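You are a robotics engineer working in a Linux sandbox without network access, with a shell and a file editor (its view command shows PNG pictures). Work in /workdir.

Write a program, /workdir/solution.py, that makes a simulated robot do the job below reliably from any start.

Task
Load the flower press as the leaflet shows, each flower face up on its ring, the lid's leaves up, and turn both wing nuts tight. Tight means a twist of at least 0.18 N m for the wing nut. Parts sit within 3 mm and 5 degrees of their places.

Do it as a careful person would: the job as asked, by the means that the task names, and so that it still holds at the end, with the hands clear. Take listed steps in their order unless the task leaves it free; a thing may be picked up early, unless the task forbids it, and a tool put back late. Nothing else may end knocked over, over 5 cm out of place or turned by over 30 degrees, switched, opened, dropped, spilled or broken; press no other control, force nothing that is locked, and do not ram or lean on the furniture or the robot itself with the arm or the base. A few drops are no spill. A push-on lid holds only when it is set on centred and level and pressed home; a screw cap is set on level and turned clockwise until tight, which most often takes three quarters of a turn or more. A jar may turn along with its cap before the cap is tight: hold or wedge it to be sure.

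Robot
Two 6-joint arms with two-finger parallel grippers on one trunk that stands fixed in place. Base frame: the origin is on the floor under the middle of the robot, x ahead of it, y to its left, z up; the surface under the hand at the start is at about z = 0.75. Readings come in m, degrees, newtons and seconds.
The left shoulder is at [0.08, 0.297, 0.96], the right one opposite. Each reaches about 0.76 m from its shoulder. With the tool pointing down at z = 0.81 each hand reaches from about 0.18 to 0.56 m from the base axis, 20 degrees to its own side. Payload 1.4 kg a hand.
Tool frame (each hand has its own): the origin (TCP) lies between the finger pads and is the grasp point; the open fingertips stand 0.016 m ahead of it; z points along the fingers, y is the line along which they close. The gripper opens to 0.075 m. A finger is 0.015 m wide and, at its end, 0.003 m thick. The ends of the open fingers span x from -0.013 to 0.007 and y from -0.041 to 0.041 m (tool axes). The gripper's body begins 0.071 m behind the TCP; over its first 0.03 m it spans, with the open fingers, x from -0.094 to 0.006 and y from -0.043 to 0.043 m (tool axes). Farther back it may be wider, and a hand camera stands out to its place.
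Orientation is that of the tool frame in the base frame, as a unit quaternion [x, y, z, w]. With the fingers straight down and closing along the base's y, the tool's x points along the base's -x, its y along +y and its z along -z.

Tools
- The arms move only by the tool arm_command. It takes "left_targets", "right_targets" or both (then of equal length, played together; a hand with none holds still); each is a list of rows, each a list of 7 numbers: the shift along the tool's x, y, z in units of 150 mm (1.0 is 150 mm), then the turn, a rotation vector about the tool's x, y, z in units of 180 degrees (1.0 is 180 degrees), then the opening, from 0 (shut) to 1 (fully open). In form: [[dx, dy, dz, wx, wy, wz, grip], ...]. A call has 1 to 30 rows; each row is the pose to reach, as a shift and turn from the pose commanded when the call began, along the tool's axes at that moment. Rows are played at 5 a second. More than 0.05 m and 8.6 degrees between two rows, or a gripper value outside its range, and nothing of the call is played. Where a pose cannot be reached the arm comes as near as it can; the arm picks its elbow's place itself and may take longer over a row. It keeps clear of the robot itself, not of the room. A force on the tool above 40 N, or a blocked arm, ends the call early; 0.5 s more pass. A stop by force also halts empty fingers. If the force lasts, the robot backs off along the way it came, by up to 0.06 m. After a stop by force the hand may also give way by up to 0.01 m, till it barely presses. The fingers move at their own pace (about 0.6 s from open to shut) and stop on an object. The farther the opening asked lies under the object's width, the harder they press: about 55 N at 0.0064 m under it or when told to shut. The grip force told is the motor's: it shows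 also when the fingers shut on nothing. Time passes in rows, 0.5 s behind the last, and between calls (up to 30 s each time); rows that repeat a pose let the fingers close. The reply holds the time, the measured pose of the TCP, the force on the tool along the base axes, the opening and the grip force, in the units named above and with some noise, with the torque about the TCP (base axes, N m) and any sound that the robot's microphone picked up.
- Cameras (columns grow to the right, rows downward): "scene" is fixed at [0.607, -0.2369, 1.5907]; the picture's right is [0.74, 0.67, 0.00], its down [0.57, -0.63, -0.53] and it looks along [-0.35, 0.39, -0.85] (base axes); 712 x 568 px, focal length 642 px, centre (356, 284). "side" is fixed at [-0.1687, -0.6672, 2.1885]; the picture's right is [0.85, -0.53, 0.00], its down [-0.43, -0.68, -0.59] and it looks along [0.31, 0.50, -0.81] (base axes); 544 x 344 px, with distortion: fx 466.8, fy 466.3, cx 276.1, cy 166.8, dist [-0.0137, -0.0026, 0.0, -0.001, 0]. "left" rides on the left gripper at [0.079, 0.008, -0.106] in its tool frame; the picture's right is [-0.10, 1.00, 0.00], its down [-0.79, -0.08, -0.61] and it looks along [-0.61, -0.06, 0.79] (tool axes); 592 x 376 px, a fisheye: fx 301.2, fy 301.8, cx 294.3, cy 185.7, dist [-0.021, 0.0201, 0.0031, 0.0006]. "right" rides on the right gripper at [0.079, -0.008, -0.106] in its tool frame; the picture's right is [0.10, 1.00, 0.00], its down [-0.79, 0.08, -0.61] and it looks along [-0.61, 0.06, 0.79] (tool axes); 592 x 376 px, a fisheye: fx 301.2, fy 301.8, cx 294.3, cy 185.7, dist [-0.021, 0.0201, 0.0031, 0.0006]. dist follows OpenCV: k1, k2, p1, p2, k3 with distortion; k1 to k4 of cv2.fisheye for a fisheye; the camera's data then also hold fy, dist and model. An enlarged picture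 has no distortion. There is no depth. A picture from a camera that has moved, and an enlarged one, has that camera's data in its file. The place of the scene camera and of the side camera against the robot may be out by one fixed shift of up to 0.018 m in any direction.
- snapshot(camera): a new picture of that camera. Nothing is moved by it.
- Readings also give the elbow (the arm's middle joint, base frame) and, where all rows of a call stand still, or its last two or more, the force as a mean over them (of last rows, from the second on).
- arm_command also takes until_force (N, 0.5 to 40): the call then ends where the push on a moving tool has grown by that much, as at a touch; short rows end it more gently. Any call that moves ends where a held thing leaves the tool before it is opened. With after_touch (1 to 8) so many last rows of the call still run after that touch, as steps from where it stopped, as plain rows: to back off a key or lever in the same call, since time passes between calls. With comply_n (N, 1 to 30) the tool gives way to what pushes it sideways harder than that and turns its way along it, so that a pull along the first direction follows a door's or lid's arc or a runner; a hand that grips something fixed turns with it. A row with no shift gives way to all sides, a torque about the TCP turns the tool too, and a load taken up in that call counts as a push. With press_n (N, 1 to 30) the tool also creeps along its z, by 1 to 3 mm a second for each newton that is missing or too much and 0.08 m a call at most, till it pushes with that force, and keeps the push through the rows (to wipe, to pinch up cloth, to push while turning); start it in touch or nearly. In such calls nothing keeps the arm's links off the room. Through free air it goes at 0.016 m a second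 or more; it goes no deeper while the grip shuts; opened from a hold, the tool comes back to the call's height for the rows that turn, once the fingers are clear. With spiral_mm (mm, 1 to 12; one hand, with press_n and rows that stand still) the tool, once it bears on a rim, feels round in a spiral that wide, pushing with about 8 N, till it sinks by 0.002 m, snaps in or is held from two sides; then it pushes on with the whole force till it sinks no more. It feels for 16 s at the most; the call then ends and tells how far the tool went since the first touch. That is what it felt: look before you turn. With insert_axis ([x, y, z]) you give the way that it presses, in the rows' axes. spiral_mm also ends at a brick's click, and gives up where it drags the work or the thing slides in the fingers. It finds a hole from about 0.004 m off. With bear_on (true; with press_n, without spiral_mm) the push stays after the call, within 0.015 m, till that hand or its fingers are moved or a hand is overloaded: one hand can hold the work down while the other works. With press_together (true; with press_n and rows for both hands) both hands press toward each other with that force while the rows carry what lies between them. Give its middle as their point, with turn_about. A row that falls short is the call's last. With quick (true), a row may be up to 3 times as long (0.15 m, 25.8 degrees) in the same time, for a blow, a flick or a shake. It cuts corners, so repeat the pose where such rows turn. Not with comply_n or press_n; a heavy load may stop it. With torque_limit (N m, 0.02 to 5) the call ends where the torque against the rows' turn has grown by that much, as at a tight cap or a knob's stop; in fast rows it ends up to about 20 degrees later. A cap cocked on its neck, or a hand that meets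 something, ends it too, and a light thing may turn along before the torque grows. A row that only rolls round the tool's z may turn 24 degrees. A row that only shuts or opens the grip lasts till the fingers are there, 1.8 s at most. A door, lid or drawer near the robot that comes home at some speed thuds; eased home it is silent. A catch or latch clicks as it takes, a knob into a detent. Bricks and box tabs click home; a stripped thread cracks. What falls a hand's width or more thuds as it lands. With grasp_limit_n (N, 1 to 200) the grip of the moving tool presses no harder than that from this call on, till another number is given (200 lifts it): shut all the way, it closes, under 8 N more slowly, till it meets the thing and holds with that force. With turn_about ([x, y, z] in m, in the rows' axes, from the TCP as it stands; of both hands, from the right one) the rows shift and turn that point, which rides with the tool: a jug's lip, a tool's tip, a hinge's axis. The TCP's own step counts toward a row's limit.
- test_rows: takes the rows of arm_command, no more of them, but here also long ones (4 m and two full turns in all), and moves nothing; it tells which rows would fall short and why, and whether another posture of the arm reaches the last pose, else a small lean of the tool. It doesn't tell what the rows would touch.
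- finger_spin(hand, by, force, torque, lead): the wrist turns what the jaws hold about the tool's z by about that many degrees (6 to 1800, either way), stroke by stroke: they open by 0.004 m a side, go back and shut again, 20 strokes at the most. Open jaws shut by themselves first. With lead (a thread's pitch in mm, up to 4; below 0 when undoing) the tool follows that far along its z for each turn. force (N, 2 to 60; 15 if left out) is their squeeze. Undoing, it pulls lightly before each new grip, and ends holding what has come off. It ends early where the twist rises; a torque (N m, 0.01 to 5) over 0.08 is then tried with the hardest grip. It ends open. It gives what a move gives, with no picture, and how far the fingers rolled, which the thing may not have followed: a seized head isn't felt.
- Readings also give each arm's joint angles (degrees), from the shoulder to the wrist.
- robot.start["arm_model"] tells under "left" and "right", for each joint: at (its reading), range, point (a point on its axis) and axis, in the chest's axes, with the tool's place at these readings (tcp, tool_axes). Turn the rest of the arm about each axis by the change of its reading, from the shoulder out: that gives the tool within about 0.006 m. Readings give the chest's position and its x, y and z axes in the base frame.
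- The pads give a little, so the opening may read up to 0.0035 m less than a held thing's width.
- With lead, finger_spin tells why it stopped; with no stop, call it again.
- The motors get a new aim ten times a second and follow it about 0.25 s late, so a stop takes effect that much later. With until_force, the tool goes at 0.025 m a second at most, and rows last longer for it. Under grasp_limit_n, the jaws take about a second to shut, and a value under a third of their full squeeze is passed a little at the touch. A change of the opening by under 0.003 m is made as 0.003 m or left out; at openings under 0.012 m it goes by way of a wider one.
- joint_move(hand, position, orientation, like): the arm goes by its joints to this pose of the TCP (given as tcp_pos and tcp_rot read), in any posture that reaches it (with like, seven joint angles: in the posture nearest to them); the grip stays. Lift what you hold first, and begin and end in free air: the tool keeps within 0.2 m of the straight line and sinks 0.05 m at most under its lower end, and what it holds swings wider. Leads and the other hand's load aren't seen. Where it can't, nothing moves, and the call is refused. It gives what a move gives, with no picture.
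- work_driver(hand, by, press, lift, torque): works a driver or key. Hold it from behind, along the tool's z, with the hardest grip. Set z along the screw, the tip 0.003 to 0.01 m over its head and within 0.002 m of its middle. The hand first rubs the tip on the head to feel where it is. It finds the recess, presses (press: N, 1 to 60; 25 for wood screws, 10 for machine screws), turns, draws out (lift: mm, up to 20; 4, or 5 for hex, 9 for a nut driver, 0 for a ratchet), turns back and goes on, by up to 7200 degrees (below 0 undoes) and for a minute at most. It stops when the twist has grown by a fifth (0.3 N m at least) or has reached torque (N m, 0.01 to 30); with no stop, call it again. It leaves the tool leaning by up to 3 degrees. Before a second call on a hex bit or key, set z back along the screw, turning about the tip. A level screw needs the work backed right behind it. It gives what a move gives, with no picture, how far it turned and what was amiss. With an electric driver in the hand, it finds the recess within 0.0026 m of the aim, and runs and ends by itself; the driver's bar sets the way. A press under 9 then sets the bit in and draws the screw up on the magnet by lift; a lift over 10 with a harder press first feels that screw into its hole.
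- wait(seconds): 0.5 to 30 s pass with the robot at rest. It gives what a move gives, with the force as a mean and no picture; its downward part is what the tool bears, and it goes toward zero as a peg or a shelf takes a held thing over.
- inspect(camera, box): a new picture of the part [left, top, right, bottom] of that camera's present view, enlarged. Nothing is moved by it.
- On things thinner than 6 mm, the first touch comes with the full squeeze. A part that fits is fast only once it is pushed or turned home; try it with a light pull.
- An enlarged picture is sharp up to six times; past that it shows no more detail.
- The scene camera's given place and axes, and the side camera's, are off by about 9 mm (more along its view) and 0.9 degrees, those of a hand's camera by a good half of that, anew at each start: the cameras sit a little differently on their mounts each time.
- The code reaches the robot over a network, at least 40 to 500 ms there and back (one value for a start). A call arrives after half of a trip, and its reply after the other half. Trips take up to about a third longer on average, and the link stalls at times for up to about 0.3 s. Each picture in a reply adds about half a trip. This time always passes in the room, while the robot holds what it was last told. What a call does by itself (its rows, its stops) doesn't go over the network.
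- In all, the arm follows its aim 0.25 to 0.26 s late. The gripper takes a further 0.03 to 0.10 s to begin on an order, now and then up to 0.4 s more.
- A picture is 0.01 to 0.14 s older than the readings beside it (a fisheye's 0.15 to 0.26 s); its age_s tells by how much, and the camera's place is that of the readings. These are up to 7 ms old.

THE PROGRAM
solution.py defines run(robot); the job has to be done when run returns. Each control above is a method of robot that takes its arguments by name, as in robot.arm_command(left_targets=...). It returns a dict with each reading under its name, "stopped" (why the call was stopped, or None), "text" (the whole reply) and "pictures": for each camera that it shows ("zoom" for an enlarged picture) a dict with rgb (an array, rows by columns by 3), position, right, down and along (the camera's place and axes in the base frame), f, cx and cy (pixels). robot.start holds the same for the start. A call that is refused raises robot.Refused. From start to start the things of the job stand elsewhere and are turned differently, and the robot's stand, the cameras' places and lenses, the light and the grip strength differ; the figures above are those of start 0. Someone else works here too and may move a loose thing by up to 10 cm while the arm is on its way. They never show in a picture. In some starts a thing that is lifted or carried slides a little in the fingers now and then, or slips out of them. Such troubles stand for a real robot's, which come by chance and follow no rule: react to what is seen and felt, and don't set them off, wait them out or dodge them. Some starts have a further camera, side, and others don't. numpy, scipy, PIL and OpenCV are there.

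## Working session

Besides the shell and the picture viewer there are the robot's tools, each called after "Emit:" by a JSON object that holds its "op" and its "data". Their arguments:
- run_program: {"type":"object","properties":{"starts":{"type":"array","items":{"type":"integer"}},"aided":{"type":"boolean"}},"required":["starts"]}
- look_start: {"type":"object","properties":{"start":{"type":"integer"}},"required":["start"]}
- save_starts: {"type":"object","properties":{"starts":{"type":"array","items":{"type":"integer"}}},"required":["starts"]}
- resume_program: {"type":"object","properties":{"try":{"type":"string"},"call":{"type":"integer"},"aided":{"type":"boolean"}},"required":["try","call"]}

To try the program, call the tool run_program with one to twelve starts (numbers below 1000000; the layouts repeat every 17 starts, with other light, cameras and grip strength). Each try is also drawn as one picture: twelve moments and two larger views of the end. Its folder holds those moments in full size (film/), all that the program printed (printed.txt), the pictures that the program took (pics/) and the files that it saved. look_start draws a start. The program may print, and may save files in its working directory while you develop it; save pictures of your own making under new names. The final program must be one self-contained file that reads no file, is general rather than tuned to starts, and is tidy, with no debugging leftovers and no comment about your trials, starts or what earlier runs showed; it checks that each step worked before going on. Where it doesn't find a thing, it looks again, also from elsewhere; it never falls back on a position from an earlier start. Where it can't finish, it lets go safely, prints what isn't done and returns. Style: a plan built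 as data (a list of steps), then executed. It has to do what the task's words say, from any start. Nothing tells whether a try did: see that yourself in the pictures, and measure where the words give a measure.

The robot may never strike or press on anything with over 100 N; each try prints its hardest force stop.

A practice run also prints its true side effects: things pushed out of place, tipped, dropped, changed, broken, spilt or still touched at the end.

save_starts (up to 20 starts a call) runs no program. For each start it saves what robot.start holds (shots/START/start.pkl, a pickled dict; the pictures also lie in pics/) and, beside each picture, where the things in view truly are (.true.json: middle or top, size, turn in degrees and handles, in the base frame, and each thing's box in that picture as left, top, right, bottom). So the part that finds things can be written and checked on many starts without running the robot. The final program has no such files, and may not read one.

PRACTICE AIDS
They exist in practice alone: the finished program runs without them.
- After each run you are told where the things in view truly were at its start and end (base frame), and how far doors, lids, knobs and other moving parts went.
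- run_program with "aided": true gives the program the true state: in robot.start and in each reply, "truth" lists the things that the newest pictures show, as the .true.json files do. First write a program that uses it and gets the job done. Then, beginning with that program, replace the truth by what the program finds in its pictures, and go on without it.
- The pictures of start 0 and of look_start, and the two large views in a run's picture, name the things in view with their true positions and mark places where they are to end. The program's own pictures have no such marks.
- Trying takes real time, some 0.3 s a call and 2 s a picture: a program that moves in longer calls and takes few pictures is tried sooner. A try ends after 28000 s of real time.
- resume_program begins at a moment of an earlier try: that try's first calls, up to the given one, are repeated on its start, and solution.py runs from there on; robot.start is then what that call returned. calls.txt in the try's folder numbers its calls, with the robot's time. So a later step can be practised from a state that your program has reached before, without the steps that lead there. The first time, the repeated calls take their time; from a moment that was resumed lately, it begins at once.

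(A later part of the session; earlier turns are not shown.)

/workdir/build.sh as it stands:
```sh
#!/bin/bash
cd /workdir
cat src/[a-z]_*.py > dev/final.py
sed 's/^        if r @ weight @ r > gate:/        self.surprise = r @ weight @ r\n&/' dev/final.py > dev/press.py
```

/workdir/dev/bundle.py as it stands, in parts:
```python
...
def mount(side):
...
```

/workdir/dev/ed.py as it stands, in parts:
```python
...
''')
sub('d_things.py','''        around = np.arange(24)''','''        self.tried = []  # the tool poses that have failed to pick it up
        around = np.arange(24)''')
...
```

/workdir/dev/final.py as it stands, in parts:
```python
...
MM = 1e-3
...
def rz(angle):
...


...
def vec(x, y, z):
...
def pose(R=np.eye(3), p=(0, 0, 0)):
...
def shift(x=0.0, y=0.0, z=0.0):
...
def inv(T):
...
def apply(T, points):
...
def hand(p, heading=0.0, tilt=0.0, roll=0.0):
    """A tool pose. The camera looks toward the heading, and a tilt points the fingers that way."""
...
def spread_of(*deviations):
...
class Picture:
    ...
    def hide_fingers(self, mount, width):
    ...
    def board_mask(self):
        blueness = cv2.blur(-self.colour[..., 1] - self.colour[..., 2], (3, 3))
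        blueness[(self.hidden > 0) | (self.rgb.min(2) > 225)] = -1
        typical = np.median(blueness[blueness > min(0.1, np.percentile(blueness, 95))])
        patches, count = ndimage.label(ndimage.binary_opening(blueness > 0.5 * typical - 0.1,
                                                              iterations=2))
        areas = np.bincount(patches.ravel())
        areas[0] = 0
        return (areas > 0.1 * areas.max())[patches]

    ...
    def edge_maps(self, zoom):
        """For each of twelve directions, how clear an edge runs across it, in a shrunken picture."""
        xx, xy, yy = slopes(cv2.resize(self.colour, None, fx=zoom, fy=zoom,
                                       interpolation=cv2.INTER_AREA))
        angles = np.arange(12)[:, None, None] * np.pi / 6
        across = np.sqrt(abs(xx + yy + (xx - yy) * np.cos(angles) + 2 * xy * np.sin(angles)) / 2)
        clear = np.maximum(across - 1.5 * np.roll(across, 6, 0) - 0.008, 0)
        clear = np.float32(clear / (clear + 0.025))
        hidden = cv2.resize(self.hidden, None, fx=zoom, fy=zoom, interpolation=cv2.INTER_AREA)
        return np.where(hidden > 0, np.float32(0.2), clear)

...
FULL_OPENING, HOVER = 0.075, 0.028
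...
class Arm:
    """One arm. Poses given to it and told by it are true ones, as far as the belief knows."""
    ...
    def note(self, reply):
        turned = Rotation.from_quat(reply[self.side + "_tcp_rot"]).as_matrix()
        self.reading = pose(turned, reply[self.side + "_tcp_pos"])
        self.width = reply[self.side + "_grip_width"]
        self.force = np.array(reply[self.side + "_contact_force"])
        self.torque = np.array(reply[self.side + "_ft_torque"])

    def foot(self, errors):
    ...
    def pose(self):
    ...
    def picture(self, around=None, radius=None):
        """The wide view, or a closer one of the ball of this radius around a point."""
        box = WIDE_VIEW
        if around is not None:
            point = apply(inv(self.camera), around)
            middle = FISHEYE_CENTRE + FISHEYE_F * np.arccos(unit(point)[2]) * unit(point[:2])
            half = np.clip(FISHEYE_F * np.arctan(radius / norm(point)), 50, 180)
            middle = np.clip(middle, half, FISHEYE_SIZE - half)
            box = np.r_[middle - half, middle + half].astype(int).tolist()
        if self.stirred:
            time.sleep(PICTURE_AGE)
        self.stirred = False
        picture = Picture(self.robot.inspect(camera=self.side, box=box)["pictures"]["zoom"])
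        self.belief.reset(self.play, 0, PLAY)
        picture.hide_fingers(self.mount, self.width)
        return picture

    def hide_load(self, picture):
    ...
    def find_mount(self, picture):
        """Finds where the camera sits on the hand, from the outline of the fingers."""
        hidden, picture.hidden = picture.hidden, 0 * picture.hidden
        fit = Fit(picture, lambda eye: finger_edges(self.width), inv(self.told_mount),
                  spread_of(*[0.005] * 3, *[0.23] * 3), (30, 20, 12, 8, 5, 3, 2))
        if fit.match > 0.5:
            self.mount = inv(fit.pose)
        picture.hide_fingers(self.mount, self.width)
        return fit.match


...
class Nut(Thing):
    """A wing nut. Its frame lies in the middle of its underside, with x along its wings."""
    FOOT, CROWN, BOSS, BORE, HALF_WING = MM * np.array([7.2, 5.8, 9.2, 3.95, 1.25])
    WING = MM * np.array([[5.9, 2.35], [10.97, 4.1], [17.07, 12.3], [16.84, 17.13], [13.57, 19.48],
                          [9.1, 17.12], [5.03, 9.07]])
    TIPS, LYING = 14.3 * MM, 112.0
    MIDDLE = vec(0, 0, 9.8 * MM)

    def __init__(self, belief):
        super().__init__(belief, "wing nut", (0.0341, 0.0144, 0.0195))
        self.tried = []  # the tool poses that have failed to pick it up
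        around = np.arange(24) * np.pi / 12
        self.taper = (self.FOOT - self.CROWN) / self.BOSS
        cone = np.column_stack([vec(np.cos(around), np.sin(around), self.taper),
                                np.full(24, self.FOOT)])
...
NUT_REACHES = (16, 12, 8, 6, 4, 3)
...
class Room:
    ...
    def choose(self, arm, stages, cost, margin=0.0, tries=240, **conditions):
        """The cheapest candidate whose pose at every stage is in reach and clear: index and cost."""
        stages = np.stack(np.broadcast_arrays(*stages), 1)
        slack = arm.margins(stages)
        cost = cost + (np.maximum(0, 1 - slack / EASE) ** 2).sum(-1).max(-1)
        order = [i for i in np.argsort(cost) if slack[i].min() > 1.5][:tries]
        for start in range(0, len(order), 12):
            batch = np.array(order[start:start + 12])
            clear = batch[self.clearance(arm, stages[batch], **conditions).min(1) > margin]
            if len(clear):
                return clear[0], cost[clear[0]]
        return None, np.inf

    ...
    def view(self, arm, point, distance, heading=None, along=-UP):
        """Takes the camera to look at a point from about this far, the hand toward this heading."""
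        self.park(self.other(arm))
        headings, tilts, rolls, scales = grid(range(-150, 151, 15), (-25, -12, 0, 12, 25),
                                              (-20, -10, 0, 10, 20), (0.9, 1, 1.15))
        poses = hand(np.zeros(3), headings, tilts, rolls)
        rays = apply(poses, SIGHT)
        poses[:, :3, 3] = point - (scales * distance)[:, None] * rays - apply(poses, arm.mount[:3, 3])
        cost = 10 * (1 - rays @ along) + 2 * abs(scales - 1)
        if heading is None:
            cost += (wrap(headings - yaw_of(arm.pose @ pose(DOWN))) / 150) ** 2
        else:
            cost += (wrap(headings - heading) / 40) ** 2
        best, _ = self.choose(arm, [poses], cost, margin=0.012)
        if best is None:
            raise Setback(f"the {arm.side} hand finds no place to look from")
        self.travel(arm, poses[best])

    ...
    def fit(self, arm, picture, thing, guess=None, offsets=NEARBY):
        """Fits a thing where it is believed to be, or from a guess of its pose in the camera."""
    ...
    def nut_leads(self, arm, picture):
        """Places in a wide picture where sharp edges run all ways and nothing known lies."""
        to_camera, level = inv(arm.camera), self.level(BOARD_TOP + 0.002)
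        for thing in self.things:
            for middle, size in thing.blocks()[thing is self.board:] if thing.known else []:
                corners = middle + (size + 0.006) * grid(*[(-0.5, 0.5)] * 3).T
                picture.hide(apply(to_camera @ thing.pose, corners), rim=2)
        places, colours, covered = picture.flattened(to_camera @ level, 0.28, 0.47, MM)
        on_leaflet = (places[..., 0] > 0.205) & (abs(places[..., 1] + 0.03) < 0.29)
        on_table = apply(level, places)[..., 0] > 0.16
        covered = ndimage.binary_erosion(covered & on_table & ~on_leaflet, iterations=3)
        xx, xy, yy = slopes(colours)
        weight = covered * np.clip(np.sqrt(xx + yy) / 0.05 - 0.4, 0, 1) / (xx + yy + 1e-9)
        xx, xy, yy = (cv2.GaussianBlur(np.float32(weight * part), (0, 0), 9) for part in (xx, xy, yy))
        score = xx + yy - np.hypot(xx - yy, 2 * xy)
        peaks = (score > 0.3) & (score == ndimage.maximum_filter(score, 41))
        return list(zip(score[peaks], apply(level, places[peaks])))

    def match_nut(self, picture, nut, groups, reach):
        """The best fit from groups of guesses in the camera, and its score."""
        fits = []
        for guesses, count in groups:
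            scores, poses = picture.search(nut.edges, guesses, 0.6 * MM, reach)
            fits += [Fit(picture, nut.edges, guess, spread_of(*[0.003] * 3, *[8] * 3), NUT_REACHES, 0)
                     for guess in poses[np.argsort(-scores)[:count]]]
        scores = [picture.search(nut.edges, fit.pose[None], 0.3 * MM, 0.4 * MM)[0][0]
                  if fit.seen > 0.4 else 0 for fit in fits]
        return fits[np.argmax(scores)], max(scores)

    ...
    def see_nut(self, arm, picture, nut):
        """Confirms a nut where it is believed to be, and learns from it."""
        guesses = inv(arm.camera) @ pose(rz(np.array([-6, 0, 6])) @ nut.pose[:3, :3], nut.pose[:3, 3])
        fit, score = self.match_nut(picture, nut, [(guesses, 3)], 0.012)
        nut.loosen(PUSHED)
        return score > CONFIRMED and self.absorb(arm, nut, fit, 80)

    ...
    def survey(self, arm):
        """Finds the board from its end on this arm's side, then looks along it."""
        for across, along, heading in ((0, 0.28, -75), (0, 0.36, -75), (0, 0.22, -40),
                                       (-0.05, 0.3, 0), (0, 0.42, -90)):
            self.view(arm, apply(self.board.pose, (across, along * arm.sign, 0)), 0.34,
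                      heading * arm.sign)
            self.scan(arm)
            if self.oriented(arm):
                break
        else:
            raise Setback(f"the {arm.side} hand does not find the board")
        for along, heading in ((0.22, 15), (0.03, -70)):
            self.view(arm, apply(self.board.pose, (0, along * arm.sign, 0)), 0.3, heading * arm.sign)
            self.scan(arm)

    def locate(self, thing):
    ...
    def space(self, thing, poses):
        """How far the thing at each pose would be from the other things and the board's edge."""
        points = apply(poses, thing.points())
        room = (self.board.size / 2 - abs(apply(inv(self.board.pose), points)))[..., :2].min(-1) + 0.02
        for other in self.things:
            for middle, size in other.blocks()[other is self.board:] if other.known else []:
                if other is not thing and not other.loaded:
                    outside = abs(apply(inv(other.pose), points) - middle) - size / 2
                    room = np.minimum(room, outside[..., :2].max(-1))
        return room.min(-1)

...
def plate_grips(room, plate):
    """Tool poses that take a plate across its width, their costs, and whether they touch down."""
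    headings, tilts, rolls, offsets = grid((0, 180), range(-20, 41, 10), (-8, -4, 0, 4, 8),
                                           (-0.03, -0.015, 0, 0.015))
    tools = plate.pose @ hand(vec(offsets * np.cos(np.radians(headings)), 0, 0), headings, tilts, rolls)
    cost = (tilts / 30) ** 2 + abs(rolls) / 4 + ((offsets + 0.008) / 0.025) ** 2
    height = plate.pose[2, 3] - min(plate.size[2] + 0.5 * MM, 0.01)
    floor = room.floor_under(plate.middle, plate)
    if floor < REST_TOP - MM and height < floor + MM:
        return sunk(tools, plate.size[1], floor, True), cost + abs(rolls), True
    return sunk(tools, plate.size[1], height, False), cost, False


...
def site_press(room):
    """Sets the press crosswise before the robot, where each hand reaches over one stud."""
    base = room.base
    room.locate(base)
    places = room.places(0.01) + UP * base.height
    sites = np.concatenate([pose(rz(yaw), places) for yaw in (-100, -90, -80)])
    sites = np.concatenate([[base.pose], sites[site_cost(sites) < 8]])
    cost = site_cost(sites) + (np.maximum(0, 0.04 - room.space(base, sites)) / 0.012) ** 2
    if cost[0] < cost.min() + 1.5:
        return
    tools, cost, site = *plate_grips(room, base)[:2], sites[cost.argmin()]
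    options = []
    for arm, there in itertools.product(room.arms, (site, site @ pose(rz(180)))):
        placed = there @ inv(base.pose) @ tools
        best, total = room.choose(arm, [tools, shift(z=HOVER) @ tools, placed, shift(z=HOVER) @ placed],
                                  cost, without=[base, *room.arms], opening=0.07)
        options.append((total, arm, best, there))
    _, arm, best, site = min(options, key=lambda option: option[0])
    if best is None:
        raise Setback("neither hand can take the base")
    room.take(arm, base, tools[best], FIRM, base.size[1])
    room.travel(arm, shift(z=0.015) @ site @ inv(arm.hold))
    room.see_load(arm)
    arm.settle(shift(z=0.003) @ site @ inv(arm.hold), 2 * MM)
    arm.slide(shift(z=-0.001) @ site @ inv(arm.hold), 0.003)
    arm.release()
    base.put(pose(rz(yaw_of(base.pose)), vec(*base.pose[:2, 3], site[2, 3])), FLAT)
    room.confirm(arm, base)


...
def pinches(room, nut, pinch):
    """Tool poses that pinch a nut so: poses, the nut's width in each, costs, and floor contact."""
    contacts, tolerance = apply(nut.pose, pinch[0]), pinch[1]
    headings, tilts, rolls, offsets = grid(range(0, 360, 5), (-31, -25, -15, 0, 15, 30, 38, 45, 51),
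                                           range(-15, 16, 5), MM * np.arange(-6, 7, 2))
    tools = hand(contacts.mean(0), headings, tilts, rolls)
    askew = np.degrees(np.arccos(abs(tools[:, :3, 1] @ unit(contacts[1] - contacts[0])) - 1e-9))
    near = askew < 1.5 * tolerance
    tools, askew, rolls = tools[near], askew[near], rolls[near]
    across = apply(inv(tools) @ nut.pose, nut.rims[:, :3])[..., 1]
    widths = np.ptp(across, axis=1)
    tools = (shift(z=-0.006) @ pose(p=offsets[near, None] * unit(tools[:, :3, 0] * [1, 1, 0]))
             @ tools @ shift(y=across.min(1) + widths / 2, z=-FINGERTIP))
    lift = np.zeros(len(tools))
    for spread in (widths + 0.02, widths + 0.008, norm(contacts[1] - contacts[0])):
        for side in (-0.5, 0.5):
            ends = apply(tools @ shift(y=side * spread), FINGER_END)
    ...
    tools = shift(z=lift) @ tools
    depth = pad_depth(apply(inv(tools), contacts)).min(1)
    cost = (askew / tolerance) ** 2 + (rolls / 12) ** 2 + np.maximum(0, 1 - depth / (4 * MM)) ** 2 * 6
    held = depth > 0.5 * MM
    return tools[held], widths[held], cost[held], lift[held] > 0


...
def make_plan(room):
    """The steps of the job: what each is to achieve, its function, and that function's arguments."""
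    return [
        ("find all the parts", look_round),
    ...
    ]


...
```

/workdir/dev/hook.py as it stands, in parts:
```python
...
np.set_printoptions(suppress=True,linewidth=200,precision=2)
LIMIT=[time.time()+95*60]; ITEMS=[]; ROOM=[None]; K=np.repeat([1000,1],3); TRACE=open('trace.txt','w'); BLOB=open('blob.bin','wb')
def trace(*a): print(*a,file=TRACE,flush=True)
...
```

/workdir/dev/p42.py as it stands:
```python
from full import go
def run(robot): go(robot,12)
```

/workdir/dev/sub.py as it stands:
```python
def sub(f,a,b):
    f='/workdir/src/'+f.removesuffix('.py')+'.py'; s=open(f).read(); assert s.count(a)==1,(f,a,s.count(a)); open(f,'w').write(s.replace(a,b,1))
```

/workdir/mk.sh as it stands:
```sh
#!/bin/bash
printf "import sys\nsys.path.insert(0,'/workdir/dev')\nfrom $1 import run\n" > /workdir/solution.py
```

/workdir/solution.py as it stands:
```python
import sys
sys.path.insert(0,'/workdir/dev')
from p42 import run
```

```bash
cd /workdir && python - <<'E'
import sys; sys.path.insert(0,'dev')
from sub import sub
sub('b_edges','For each of twelve directions, how clear an edge runs across it, in a shrunken picture.','For each of twelve directions, how clear an edge runs across it, at this zoom.')
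sub('b_edges','''        patches, count = ndimage.label(ndimage.binary_opening(blueness > 0.5 * typical - 0.1,
                                                              iterations=2))
''','''        blue = ndimage.binary_opening(blueness > 0.5 * typical - 0.1, iterations=2)
        patches = ndimage.label(blue)[0]
''')
sub('f_room','The cheapest candidate whose pose at every stage is in reach and clear: index and cost.','Index and cost of the cheapest candidate that is in reach and clear at every stage.')
sub('f_room','''        poses[:, :3, 3] = point - (scales * distance)[:, None] * rays - apply(poses, arm.mount[:3, 3])
''','''        eyes = point - (scales * distance)[:, None] * rays
        poses[:, :3, 3] = eyes - apply(poses, arm.mount[:3, 3])
''')
sub('g_sight','''        xx, xy, yy = (cv2.GaussianBlur(np.float32(weight * part), (0, 0), 9) for part in (xx, xy, yy))
''','''        xx, xy, yy = (cv2.GaussianBlur(np.float32(weight * part), (0, 0), 9)
                      for part in (xx, xy, yy))
''')
sub('g_sight','''        fits = []
        for guesses, count in groups:''','''        fits, spread = [], spread_of(*[0.003] * 3, *[8] * 3)
        for guesses, count in groups:''')
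sub('g_sight','''guess, spread_of(*[0.003] * 3, *[8] * 3), NUT_REACHES, 0)''','''guess, spread, NUT_REACHES, 0)''')
sub('g_sight','''        guesses = inv(arm.camera) @ pose(rz(np.array([-6, 0, 6])) @ nut.pose[:3, :3], nut.pose[:3, 3])
''','''        guesses = inv(arm.camera) @ pose(rz([-6, 0, 6]) @ nut.pose[:3, :3], nut.pose[:3, 3])
''')
sub('g_sight','''            self.view(arm, apply(self.board.pose, (0, along * arm.sign, 0)), 0.3, heading * arm.sign)
''','''            self.view(arm, apply(self.board.pose, (0, along * arm.sign, 0)), 0.3,
                      heading * arm.sign)
''')
sub('h_hands','''        room = (self.board.size / 2 - abs(apply(inv(self.board.pose), points)))[..., :2].min(-1) + 0.02
''','''        inside = self.board.size / 2 - abs(apply(inv(self.board.pose), points))
        room = inside[..., :2].min(-1) + 0.02
''')
sub('i_steps','''    tools = plate.pose @ hand(vec(offsets * np.cos(np.radians(headings)), 0, 0), headings, tilts, rolls)
''','''    tools = plate.pose @ pose(rz(headings)) @ hand(vec(offsets, 0, 0), 0, tilts, rolls)
''')
sub('i_steps','''        best, total = room.choose(arm, [tools, shift(z=HOVER) @ tools, placed, shift(z=HOVER) @ placed],
                                  cost, without=[base, *room.arms], opening=0.07)
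''','''        best, total = room.choose(
            arm, [tools, shift(z=HOVER) @ tools, placed, shift(z=HOVER) @ placed], cost,
            without=[base, *room.arms], opening=0.07)
''')
sub('j_nuts','''    cost = (askew / tolerance) ** 2 + (rolls / 12) ** 2 + np.maximum(0, 1 - depth / (4 * MM)) ** 2 * 6
''','''    cost = (askew / tolerance) ** 2 + (rolls / 12) ** 2 + 6 * np.maximum(0, 1 - depth / 0.004) ** 2
''')
sub('l_plan',"The steps of the job: what each is to achieve, its function, and that function's arguments.","The steps of the job: what each is to achieve, its function, and further arguments.")
sub('c_arm','''        hidden, picture.hidden = picture.hidden, 0 * picture.hidden
''','''        picture.hidden[:] = 0
''')
sub('c_arm','''        picture.hide_fingers(self.mount, self.width)
        return fit.match
''','''        picture.hide_fingers(self.mount, self.width)
''')
sub('c_arm','''        self.force = np.array(reply[self.side + "_contact_force"])
        self.torque = np.array(reply[self.side + "_ft_torque"])
''','')
sub('d_things','''    TIPS, LYING = 14.3 * MM, 112.0
''','''    LYING = 112.0
''')
s=open('src/b_edges.py').read(); open('src/b_edges.py','w').write('\n'+s if not s.startswith('\n\n') else s)
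s=open('dev/hook.py').read()
s+='''
_note=Arm.note
def note(s,r): _note(s,r); s.force=np.array(r[s.side+'_contact_force']); s.torque=np.array(r[s.side+'_ft_torque'])
Arm.note=note
'''
open('dev/hook.py','w').write(s)
E
./build.sh; python dev/lint.py; grep -n -B4 "^# ------" dev/final.py | cut -c1-60 | head -80
```

```text
unused def run
2149 lines
21-class Setback(Exception):
22-    """A step did not come off, but may if it is tried ag
23-
24-
25:# -------------------------------------------------------
--
140-    """A tool pose. The camera looks toward the heading,
141-    return pose(rz(heading) @ DOWN @ ry(-np.asarray(tilt
142-
143-
144:# ------------------------------------------------------
--
227-        self.x, self.P = x, (P + P.T) / 2
228-        return True
229-
230-
231:# ------------------------------------------------------
--
296-        edges += [segment(*piece) for piece in zip(line,
297-    return np.vstack(edges)
298-
299-
300:# ------------------------------------------------------
--
501-    def good(self):
502-        return self.match > 0.62 and self.marked > 0.45 
503-
504-
505:# ------------------------------------------------------
--
753-            self.mount = inv(fit.pose)
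754-        picture.hide_fingers(self.mount, self.width)
755-
756-
757:# ------------------------------------------------------
--
923-        T = pose(R, point - R @ self.MIDDLE)
924-        return shift(z=floor - apply(T, self.rims[:, :3]
925-
926-
927:# ------------------------------------------------------
--
1497-    tips = np.minimum(tips[:, :2], tips[:, 2:])
1498-    return shift(z=height - (tips.min(1) if touch else 
1499-
1500-
1501:# -----------------------------------------------------
--
1717-    if not all(flower.loaded for flower in room.flowers
1718-        raise Setback("a flower has strayed from its ri
1719-
1720-
1721:# -----------------------------------------------------
--
1863-        put_nut(room, pick_nut(room, nut, user), user)
1864-    raise Setback(f"the {nut.name} does not come to sta
1865-
1866-
1867:# -----------------------------------------------------
--
2069-            return
2070-    raise Setback("the wing nuts do not stay tight")
2071-
2072-
2073:# -----------------------------------------------------
```

```bash
cd /workdir && cp dev/final.py solution.py && cp dev/final.py dev/final_039.py
```

```text
(no output)
```

Emit:
{"op": "run_program", "data": {"starts": [87,88]}}

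```text
start 87: the program ran to its end; ended at 1050 s after 446 calls; force stops 0; side effects: none; picture: runs/039_start87/film.png
truly, at the start (base frame, m): press base middle [0.508, 0.015, 0.784], turned -180.0 degrees; white blotting pad middle [0.318, 0.328, 0.777], turned -89.0 degrees; green blotting pad middle [0.413, 0.33, 0.777], turned -89.0 degrees; press lid middle [0.508, 0.332, 0.781], turned -89.0 degrees; pink cosmos middle [0.513, -0.173, 0.781], turned -89.0 degrees; yellow daisy middle [0.363, -0.176, 0.781], turned -89.0 degrees; purple aster middle [0.438, -0.175, 0.781], turned -89.0 degrees; wing nut middle [0.596, 0.199, 0.755], turned 88.0 degrees; wing nut middle [0.432, 0.104, 0.764], turned 165.0 degrees; drying stand middle [0.438, -0.175, 0.769], turned -89.0 degrees; blue project board middle [0.412, 0.095, 0.754], turned -89.0 degrees; slatted rest middle [0.413, 0.33, 0.767], turned -89.0 degrees; flower press leaflet middle [0.715, 0.05, 0.883], turned -90.0 degrees
truly, at the end (base frame, m): press base middle [0.318, 0.002, 0.784], turned 90.0 degrees; white blotting pad middle [0.318, 0.003, 0.777], turned -90.0 degrees; green blotting pad middle [0.318, 0.003, 0.786], turned -90.0 degrees; press lid middle [0.318, 0.003, 0.795], turned -90.0 degrees; pink cosmos middle [0.318, -0.041, 0.782], turned -90.0 degrees; yellow daisy middle [0.317, 0.002, 0.782], turned -92.0 degrees; purple aster middle [0.318, 0.047, 0.782], turned -89.0 degrees; wing nut middle [0.318, 0.081, 0.81], turned 159.0 degrees; wing nut middle [0.319, -0.077, 0.811], turned -84.0 degrees; slatted rest middle [0.413, 0.33, 0.767], turned -89.0 degrees; drying stand middle [0.438, -0.175, 0.769], turned -89.0 degrees; statice sprig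 middle [0.541, 0.549, 0.793], turned 180.0 degrees; small cotton boll middle [0.537, 0.559, 0.788], turned 180.0 degrees; seed head middle [0.556, 0.546, 0.794], turned 180.0 degrees; bunny tail middle [0.554, 0.573, 0.799], turned 180.0 degrees; straw flower middle [0.57, 0.554, 0.799], turned 180.0 degrees
Done: find all the parts.
Done: set the press within reach of both hands.
Done: find the front of the press.
Done: put on the white pad, rings up.
Done: lay the pink flower on its ring.
Done: lay the yellow flower on its ring.
Done: lay the purple flower on its ring.
Done: check all three flowers.
Done: put on the green pad.
Done: put on the lid, leaves up.
Done: stand the left wing nut up.
Done: stand the right wing nut up.
Done: screw on the left wing nut.
Done: screw on the right wing nut.
Done: turn both wing nuts tight.
Done: take the hands clear.

start 88: the program ran to its end; ended at 849 s after 440 calls; force stops 0; side effects: none; picture: runs/039_start88/film.png
truly, at the start (base frame, m): press base middle [0.291, -0.123, 0.784], turned 175.0 degrees; white blotting pad middle [0.245, 0.182, 0.777], turned -85.0 degrees; green blotting pad middle [0.339, 0.19, 0.777], turned -85.0 degrees; press lid middle [0.434, 0.197, 0.781], turned -85.0 degrees; pink cosmos middle [0.47, -0.306, 0.781], turned -85.0 degrees; yellow daisy middle [0.321, -0.319, 0.781], turned -85.0 degrees; purple aster middle [0.396, -0.313, 0.781], turned -85.0 degrees; wing nut middle [0.451, -0.017, 0.764], turned 165.0 degrees; wing nut middle [0.449, -0.244, 0.764], turned -9.0 degrees; blue project board middle [0.354, -0.045, 0.754], turned -85.0 degrees; drying stand middle [0.396, -0.313, 0.769], turned -85.0 degrees; slatted rest middle [0.339, 0.19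, 0.767], turned -85.0 degrees; flower press leaflet middle [0.665, -0.05, 0.883], turned -90.0 degrees
truly, at the end (base frame, m): press base middle [0.33, -0.038, 0.784], turned -93.0 degrees; white blotting pad middle [0.33, -0.038, 0.777], turned -92.0 degrees; green blotting pad middle [0.331, -0.038, 0.786], turned -92.0 degrees; press lid middle [0.331, -0.039, 0.795], turned -93.0 degrees; pink cosmos middle [0.333, 0.006, 0.782], turned -92.0 degrees; yellow daisy middle [0.33, -0.038, 0.782], turned -94.0 degrees; purple aster middle [0.328, -0.082, 0.782], turned -92.0 degrees; wing nut middle [0.334, 0.04, 0.811], turned 51.0 degrees; wing nut middle [0.327, -0.117, 0.81], turned 122.0 degrees; drying stand middle [0.396, -0.313, 0.769], turned -85.0 degrees; statice sprig middle [0.491, 0.449, 0.793], turned 180.0 degrees; small cotton boll middle [0.487, 0.459, 0.788], turned 180.0 degrees; slatted rest middle [0.339, 0.19, 0.767], turned -85.0 degrees; seed head middle [0.506, 0.446, 0.794], turned 180.0 degrees; bunny tail middle [0.504, 0.473, 0.799], turned 180.0 degrees; cotton boll middle [0.498, 0.487, 0.791], turned 180.0 degrees
Done: find all the parts.
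Done: set the press within reach of both hands.
Done: find the front of the press.
Done: put on the white pad, rings up.
Done: lay the pink flower on its ring.
Done: lay the yellow flower on its ring.
Done: lay the purple flower on its ring.
Done: check all three flowers.
Done: put on the green pad.
Done: put on the lid, leaves up.
Done: stand the left wing nut up.
Done: stand the right wing nut up.
Done: screw on the left wing nut.
Done: screw on the right wing nut.
Done: turn both wing nuts tight.
Done: take the hands clear.
```

```bash
cd /workdir; ls runs/039_start87 runs/039_start87/film; tail -5 runs/039_start87/calls.txt
```

```text
runs/039_start87:
calls.txt
film
film.png
pics
printed.txt
solution.py

runs/039_start87/film:
00_0s.png
01_40s.png
02_81s.png
03_120s.png
04_173s.png
05_245s.png
06_341s.png
07_475s.png
08_656s.png
09_768s.png
10_899s.png
11_1050s.png
442 1039.4 s arm_command
443 1041.0 s arm_command
444 1043.7 s arm_command
445 1046.9 s arm_command
446 1050.2 s arm_command
```

View /workdir/runs/039_start87/film.png

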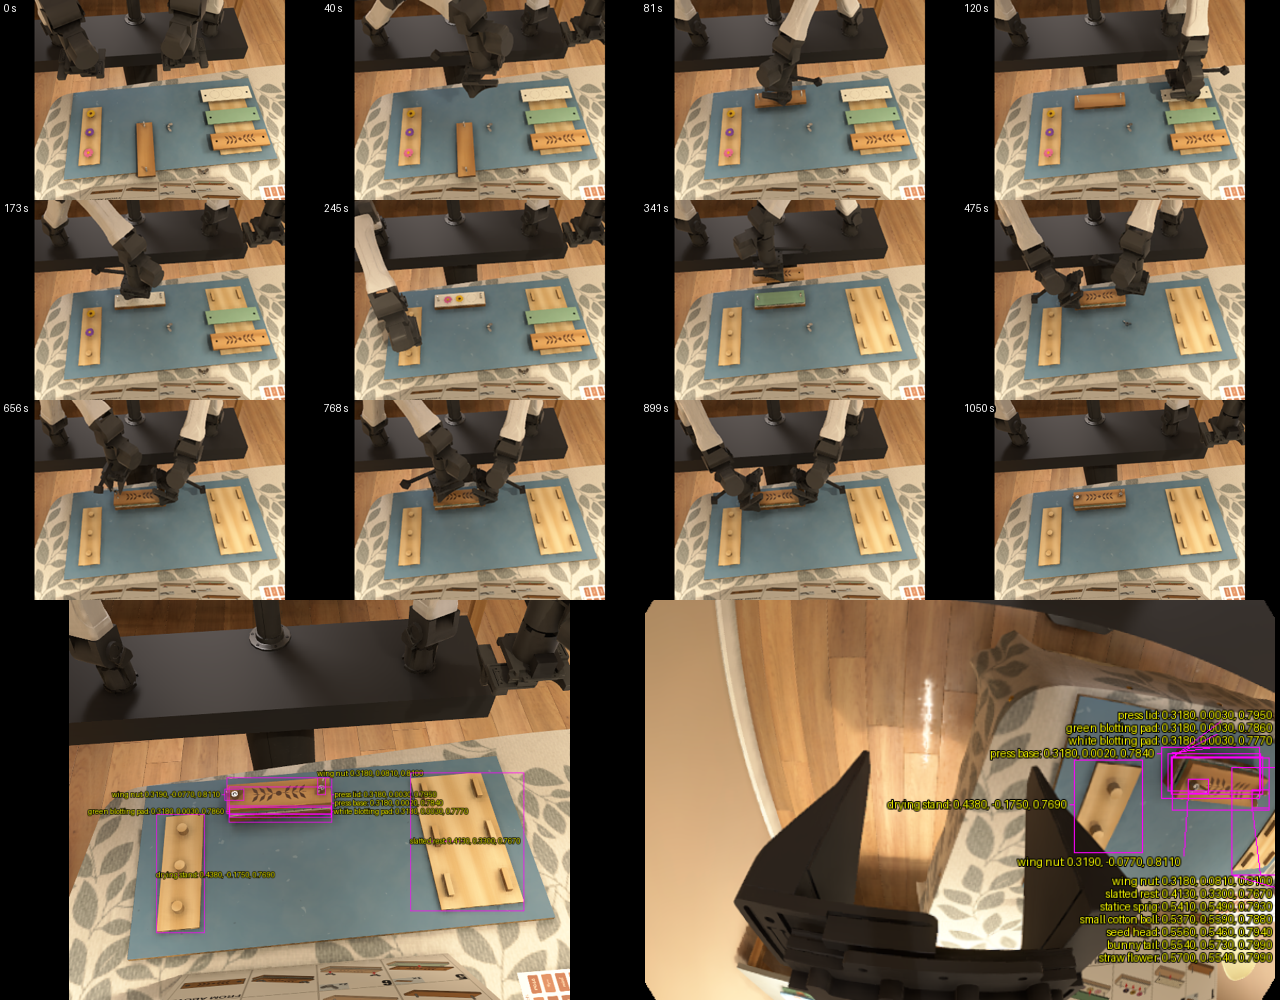

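```bash
cd /workdir && for r in 039_start87 039_start88; do ls -l --time-style=full-iso runs/$r | cut -c30-; ls runs/$r/pics | wc -l; ls -l --time-style=full-iso runs/$r/pics | awk 'NR%40==2' | cut -c30-; done; uptime; df -h /workdir | tail -1; for d in runs/033_start*; do grep -a "Done: put on the lid\|hands clear" $d/report.txt | tr '\n' ' '; echo; done
```

```text
185 1970-01-01 00:00:00.000000000 +0000 calls.txt
096 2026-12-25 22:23:19.040275376 +0000 film
332 1970-01-01 00:00:00.000000000 +0000 film.png
288 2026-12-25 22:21:51.264059490 +0000 pics
559 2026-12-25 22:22:20.964275376 +0000 printed.txt
830 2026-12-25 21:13:11.660925887 +0000 solution.py
206
75 1970-01-01 00:00:00.000000000 +0000 000_left.json
02 1970-01-01 00:00:00.000000000 +0000 077_zoom.json
01 1970-01-01 00:00:00.000000000 +0000 171_zoom.json
99 1970-01-01 00:00:00.000000000 +0000 257_zoom.json
04 1970-01-01 00:00:00.000000000 +0000 367_zoom.json
00 1970-01-01 00:00:00.000000000 +0000 488_zoom.json

013 1970-01-01 00:00:00.000000000 +0000 calls.txt
096 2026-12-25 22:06:46.288275376 +0000 film
734 1970-01-01 00:00:00.000000000 +0000 film.png
288 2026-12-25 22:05:46.930640433 +0000 pics
559 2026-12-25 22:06:03.604275376 +0000 printed.txt
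830 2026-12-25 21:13:11.521802557 +0000 solution.py
202
71 1970-01-01 00:00:00.000000000 +0000 000_left.json
02 1970-01-01 00:00:00.000000000 +0000 070_zoom.json
00 1970-01-01 00:00:00.000000000 +0000 170_zoom.json
01 1970-01-01 00:00:00.000000000 +0000 259_zoom.json
03 1970-01-01 00:00:00.000000000 +0000 370_zoom.json
03 1970-01-01 00:00:00.000000000 +0000 486_zoom.json
 22:23:49 up 13:21,  0 users,  load average: 0.01, 0.01, 0.00
/dev/vda        252G  7.2G   74G   9% /
t 389 c 202 Done: put on the lid, leaves up. [12 min] t 1116 c 533 Done: take the hands clear. [76 min] 
t 386 c 188 Done: put on the lid, leaves up. [10 min] t 1143 c 535 Done: take the hands clear. [73 min] 
t 352 c 177 Done: put on the lid, leaves up. [10 min] t 1015 c 495 Done: take the hands clear. [71 min] 
t 432 c 224 Done: put on the lid, leaves up. [13 min] t 1166 c 552 Done: take the hands clear. [83 min] 
t 436 c 232 Done: put on the lid, leaves up. [13 min] t 1141 c 573 Done: take the hands clear. [73 min] 
t 460 c 208 Done: put on the lid, leaves up. [13 min] t 1280 c 538 Done: take the hands clear. [83 min] 

t 310 c 139 Done: put on the lid, leaves up. [9 min] t 1142 c 480 Done: take the hands clear. [75 min] 
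t 298 c 150 Done: put on the lid, leaves up. [8 min] t 1039 c 499 Done: take the hands clear. [69 min] 
t 302 c 165 Done: put on the lid, leaves up. [9 min] t 909 c 459 Done: take the hands clear. [69 min] 
t 480 c 188 Done: put on the lid, leaves up. [13 min] t 1338 c 520 Done: take the hands clear. [79 min] 
t 379 c 164 Done: put on the lid, leaves up. [11 min] t 1426 c 605 Done: take the hands clear. [80 min] 
```

```bash
cd /workdir && cat runs/0[23]*/report.txt 2>/dev/null | grep -a "Trouble" | sed 's/^t [0-9]* c [0-9]* //; s/ \[.*//; s/left\|right/X/g; s/pink\|purple\|yellow/C/g' | sort | uniq -c | sort -rn | head -40; grep -a -l "slipped" runs/*/report.txt runs/*/printed.txt 2>/dev/null; grep -a -h "sound\|hear" runs/0[23]*/trace.txt | sed 's/call [0-9]* //' | sort | uniq -c | head; grep -a -h "STOP" runs/0[3]*/trace.txt | sed 's/call [0-9]* //; s/[0-9.]\+/N/g' | sort | uniq -c | sort -rn | head
```

```text
     11 Trouble (lay the C flower on its ring): the C flower is not where it was.
     10 Trouble (stand the X wing nut up): the X arm has fallen short of a pose.
     10 Trouble (lay the C flower on its ring): neither hand can take the C flower.
     10 Trouble (check all three flowers): a flower has strayed from its ring.
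      9 Trouble (stand the X wing nut up): neither hand can take the wing nut.
      8 Trouble (stand the X wing nut up): the wing nut is nowhere to be seen.
      7 Trouble (lay the C flower on its ring): the X arm has no clear way.
      7 Trouble (lay the C flower on its ring): the C flower is not seen on its ring.
      6 Trouble (stand the X wing nut up): the fingers have missed the wing nut.
      4 Trouble (turn both wing nuts tight): the base is not where it was.
      4 Trouble (stand the X wing nut up): the wing nut is not where it was.
      3 Trouble (stand the X wing nut up): the wing nut has slipped out of the fingers.
      3 Trouble (set the press within reach of both hands): the base has slipped out of the fingers.
      3 Trouble (screw on the X wing nut): the wing nut is not where it was.
      3 Trouble (put on the lid, leaves up): the lid is not where it was.
      3 Trouble (check all three flowers): the base is not where it was.
      2 Trouble (screw on the X wing nut): the fingers have missed the wing nut.
      2 Trouble (lay the C flower on its ring): the fingers have missed the C flower.
      2 Trouble (lay the C flower on its ring): the base is not where it was.
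      2 Trouble (lay the C flower on its ring): the C flower has slipped out of the fingers.
      1 Trouble (stand the X wing nut up): the wing nut does not sit well in the fingers.
      1 Trouble (stand the X wing nut up): the wing nut does not come to stand.
      1 Trouble (stand the X wing nut up): the fingers do not get down round the wing nut.
      1 Trouble (screw on the X wing nut): the wing nut is not seen on its stud.
      1 Trouble (put on the white pad, rings up): the white pad does not go over the studs.
      1 Trouble (put on the white pad, rings up): the base is not where it was.
      1 Trouble (put on the white pad, rings up): the X arm has fallen short of a pose.
      1 Trouble (put on the lid, leaves up): the lid has slipped out of the fingers.
      1 Trouble (put on the lid, leaves up): the lid does not sit well in the fingers.
      1 Trouble (put on the lid, leaves up): the lid does not go over the studs.
      1 Trouble (lay the C flower on its ring): the C flower does not stay in the middle of its ring.
      1 Trouble (check all three flowers): the fingers have missed the C flower.
      1 Trouble (check all three flowers): the C flower has slipped out of the fingers.
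      1 Trouble (check all three flowers): the C flower does not sit well in the fingers.
runs/030_start37/report.txt
runs/030_start41/report.txt
runs/030_start47/report.txt
runs/033_start58/report.txt
runs/033_start62/report.txt
runs/036_start72/report.txt
runs/036_start80/report.txt
runs/023_start5/printed.txt
      1    heard: thud
     36    STOP stopped in row N (right hand): the torque grew by the amount asked; the commanded pose is now the measured one
     24    STOP stopped in row N (left hand): the torque grew by the amount asked; the commanded pose is now the measured one
      6    STOP stopped in row N (right hand): the held thing left the tool; the commanded pose is now the measured one
      6    STOP stopped in row N (left hand): the held thing left the tool; the commanded pose is now the measured one
      1    STOP stopped (right hand): the arm was blocked (hand on something outside); the commanded pose is now the measured one
```

```bash
cd /workdir && for r in 030_start37 030_start41 030_start47 033_start58 033_start62 036_start72 036_start80; do echo "== $r $(grep -c Done: runs/$r/report.txt)"; grep -a -B3 -A4 "slipped" runs/$r/trace.txt | grep -a -v "surprise\|MARK" | cut -c1-150; done | head -130
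```

```text
== 030_start37 12
   settle (0.0015,) [[1.4, 1.4, 0.6], [-0.2, 1.1, 1.0]] [ 0.19 -0.11  0.09] F [-2.7 -1.1  0.4]
   settle (0.002,) [[0.7, -0.5, -0.3]] [ 0.1   0.12 -0.38] F [-0.7 -0.2  0.1]
   call 26 STOP stopped in row 4 (right hand): the held thing left the tool; the commanded pose is now the measured one
t 74 c 26 Trouble (set the press within reach of both hands): the base has slipped out of the fingers.
pic 9 call 30 t 79.5 right scan locate creep [-0.33 -0.48 -0.17 -0.03  0.05 -0.01]
   fit board match 0.96 marked 1.00 seen 0.28 [-0.53 -0.04 -0.05 -0.09  0.07  0.26]
   fit lid match 0.00 marked 0.00 seen 0.00 [0. 0. 0. 0. 0. 0.]
== 030_start41 10
   settle (0.0015,) [[-0.6, 0.1, -2.4]] [0.04 0.17 0.2 ] F [-0.4  0.5 -0.5]
   call 223 STOP stopped in row 3 (left hand): the held thing left the tool; the commanded pose is now the measured one
t 428 c 223 Trouble (stand the left wing nut up): the wing nut has slipped out of the fingers.
pic 51 call 227 t 433.6 left spot_nut follow_leads creep [-1.09  0.37 -0.09 -0.    0.    0.06]
   nut score 0.04 match 0.11 seen 0.92 
pic 52 call 229 t 443.1 left scan locate creep [ 0.48  0.2   0.58 -0.07 -0.08 -0.03]
   fit board match 0.98 marked 1.00 seen 0.30 [-0.41 -2.99 -0.52 -0.   -0.37 -0.13]
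== 030_start47 12
   nut score 0.60 match 0.74 seen 0.90 [-0.39  0.05 -1.73 -0.25  0.56  2.22]
   load wing nut w 32.8 [-0.39  0.05 -1.73 -0.25  0.56  2.22]
   call 176 STOP stopped in row 13 (left hand): the held thing left the tool; the commanded pose is now the measured one
t 358 c 176 Trouble (stand the left wing nut up): the wing nut has slipped out of the fingers.
pic 46 call 180 t 363.3 left spot_nut follow_leads creep [-0.24  0.83  0.45  0.03 -0.14 -0.02]
   nut score 0.06 match 0.03 seen 1.00 
pic 47 call 182 t 371.8 left scan locate creep [-0.49  0.41  0.35 -0.01  0.    0.01]
   fit board match 0.98 marked 1.00 seen 0.46 [ 1.2   0.08 -0.85 -0.09 -0.06  0.05]
== 033_start58 16
   settle (0.0015,) [[2.7, -0.1, 4.5], [-1.8, -0.6, -0.9], [0.8, 0.6, -0.1]] [-0.25 -0.11 -0.2 ] F [-1.4  0.2  0. ]
   settle (0.002,) [[0.0, -0.4, -1.5], [1.8, 0.9, 3.4], [0.1, -1.0, 2.2], [-0.7, 0.7, -0.1]] [-0.08  0.18 -0.2 ] F [ 1.   0.8 -0.3]
   call 69 STOP stopped in row 11 (right hand): the held thing left the tool; the commanded pose is now the measured one
t 156 c 70 Trouble (lay the pink flower on its ring): the pink flower has slipped out of the fingers. [4 min]
pic 18 call 74 t 161.9 right scan locate creep [ 0.51  0.19 -0.74  0.07 -0.13 -0.03]
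   fit board match 1.00 marked 1.00 seen 0.33 [ 0.99  0.02  0.17  0.04 -0.03 -0.21]
   fit lid match 0.00 marked 0.00 seen 0.00 [ 0.  0.  0. -0. -0.  0.]
== 033_start62 7
pic 47 call 181 t 360.4 left confirm take creep [ 0.34  0.    0.13  0.03 -0.05  0.05]
   settle (0.0015,) [[-0.6, 0.4, -0.9]] [-0.1   0.05  0.05] F [0.2 0.2 0.3]
t 373 c 186 Trouble (check all three flowers): the yellow flower has slipped out of the fingers. [12 min]
pic 48 call 190 t 379.2 left scan locate creep [-0.4   0.65  0.15  0.07  0.06  0.05]
   fit board match 0.99 marked 1.00 seen 0.35 [ 0.36  0.64 -1.11  0.05 -0.18  0.15]
   fit lid match 1.00 marked 1.00 seen 0.19 [-1.62 -0.61 -0.24  0.01  0.08  0.34]
== 036_start72 12
   settle (0.0015,) [[-0.0, 0.1, 0.6]] [-0.06  0.02  0.11] F [-0.1 -0.2 -0.9]
   settle (0.002,) [[1.0, 0.2, 0.9]] [-0.06  0.02 -0.04] F [ 4.2 -2.3  0. ]
   call 34 STOP stopped in row 6 (left hand): the held thing left the tool; the commanded pose is now the measured one
t 106 c 35 Trouble (set the press within reach of both hands): the base has slipped out of the fingers. [3 min]
pic 12 call 40 t 117.1 right scan locate
   fit board match 1.00 marked 1.00 seen 0.25 [ 2.11  2.87 -1.26 -0.09  0.26 -0.05]
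   fit lid match 0.00 marked 0.00 seen 0.00 [0. 0. 0. 0. 0. 0.]
--
   settle (0.0015,) [[-0.1, -0.1, 1.0]] [-0.19 -0.05  0.08] F [ 0.1  0.9 -0.4]
   settle (0.002,) [[2.2, -1.1, 1.7], [-1.5, -1.0, -0.2]] [0.08 0.2  0.09] F [-0.9 -0.3 -0.5]
   call 107 STOP stopped in row 4 (right hand): the held thing left the tool; the commanded pose is now the measured one
t 264 c 108 Trouble (lay the yellow flower on its ring): the yellow flower has slipped out of the fingers. [6 min]
pic 27 call 112 t 271.7 right scan locate
   fit board match 1.00 marked 1.00 seen 0.41 [-2.39 -0.13 -1.69 -0.25  0.19  0.1 ]
   fit lid match 0.00 marked 0.00 seen 0.00 [ 0.  0.  0.  0.  0. -0.]
--
   settle (0.0015,) [[1.2, 0.3, 3.9], [0.3, 0.4, 1.4]] [ 0.   -0.15  0.07] F [ 4.2 -0.2 -0.7]
   settle (0.002,) [[0.9, -0.2, 0.7]] [ 0.01 -0.15 -0.34] F [-1.5  0.4 -1. ]
   call 206 STOP stopped in row 4 (left hand): the held thing left the tool; the commanded pose is now the measured one
t 454 c 207 Trouble (put on the lid, leaves up): the lid has slipped out of the fingers. [11 min]
pic 48 call 211 t 459.9 left scan locate
   fit board match 1.00 marked 1.00 seen 0.24 [ 0.81 -0.54  0.14 -0.03 -0.13 -0.03]
   fit lid match 0.92 marked 1.00 seen 1.00 [-1.17 -5.12 -0.03  0.14  0.41  0.84]
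--
   nut score 0.69 match 0.88 seen 0.89 [ 0.44  0.34  0.24 -0.87 -1.52  0.96]
   load wing nut w 33.1 [ 0.44  0.34  0.24 -0.87 -1.52  0.96]
   call 256 STOP stopped in row 26 (right hand): the held thing left the tool; the commanded pose is now the measured one
t 571 c 257 Trouble (stand the right wing nut up): the wing nut has slipped out of the fingers. [14 min]
pic 60 call 261 t 577.4 right spot_nut follow_leads
   nut score 0.69 match 0.72 seen 1.00 
t 577 c 261 Done: stand the right wing nut up. [14 min]
== 036_start80 10
   settle (0.0015,) [[0.0, -1.3, 0.2]] [-0.16 -0.21 -0.26] F [ 1.  -0.5  0.9]
   settle (0.002,) [[1.3, -0.2, -0.7]] [ 0.18 -0.31  0.2 ] F [-1.3  1.1  0. ]
   call 26 STOP stopped in row 10 (left hand): the held thing left the tool; the commanded pose is now the measured one
t 72 c 27 Trouble (set the press within reach of both hands): the base has slipped out of the fingers. [2 min]
pic 9 call 31 t 76.5 left scan locate
   fit board match 1.00 marked 1.00 seen 0.29 [ 2.43  0.2   0.08  0.25 -0.21 -0.11]
   fit lid match 0.00 marked 0.00 seen 0.00 [ 0.  0.  0.  0.  0. -0.]
```

```bash
cd /workdir && ./mk.sh p99 && cat dev/p99.py && sed -i 's/time.time()+95\*60/time.time()+105*60/' dev/hook.py
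```

```text
from full import go
def run(robot): go(robot)
```

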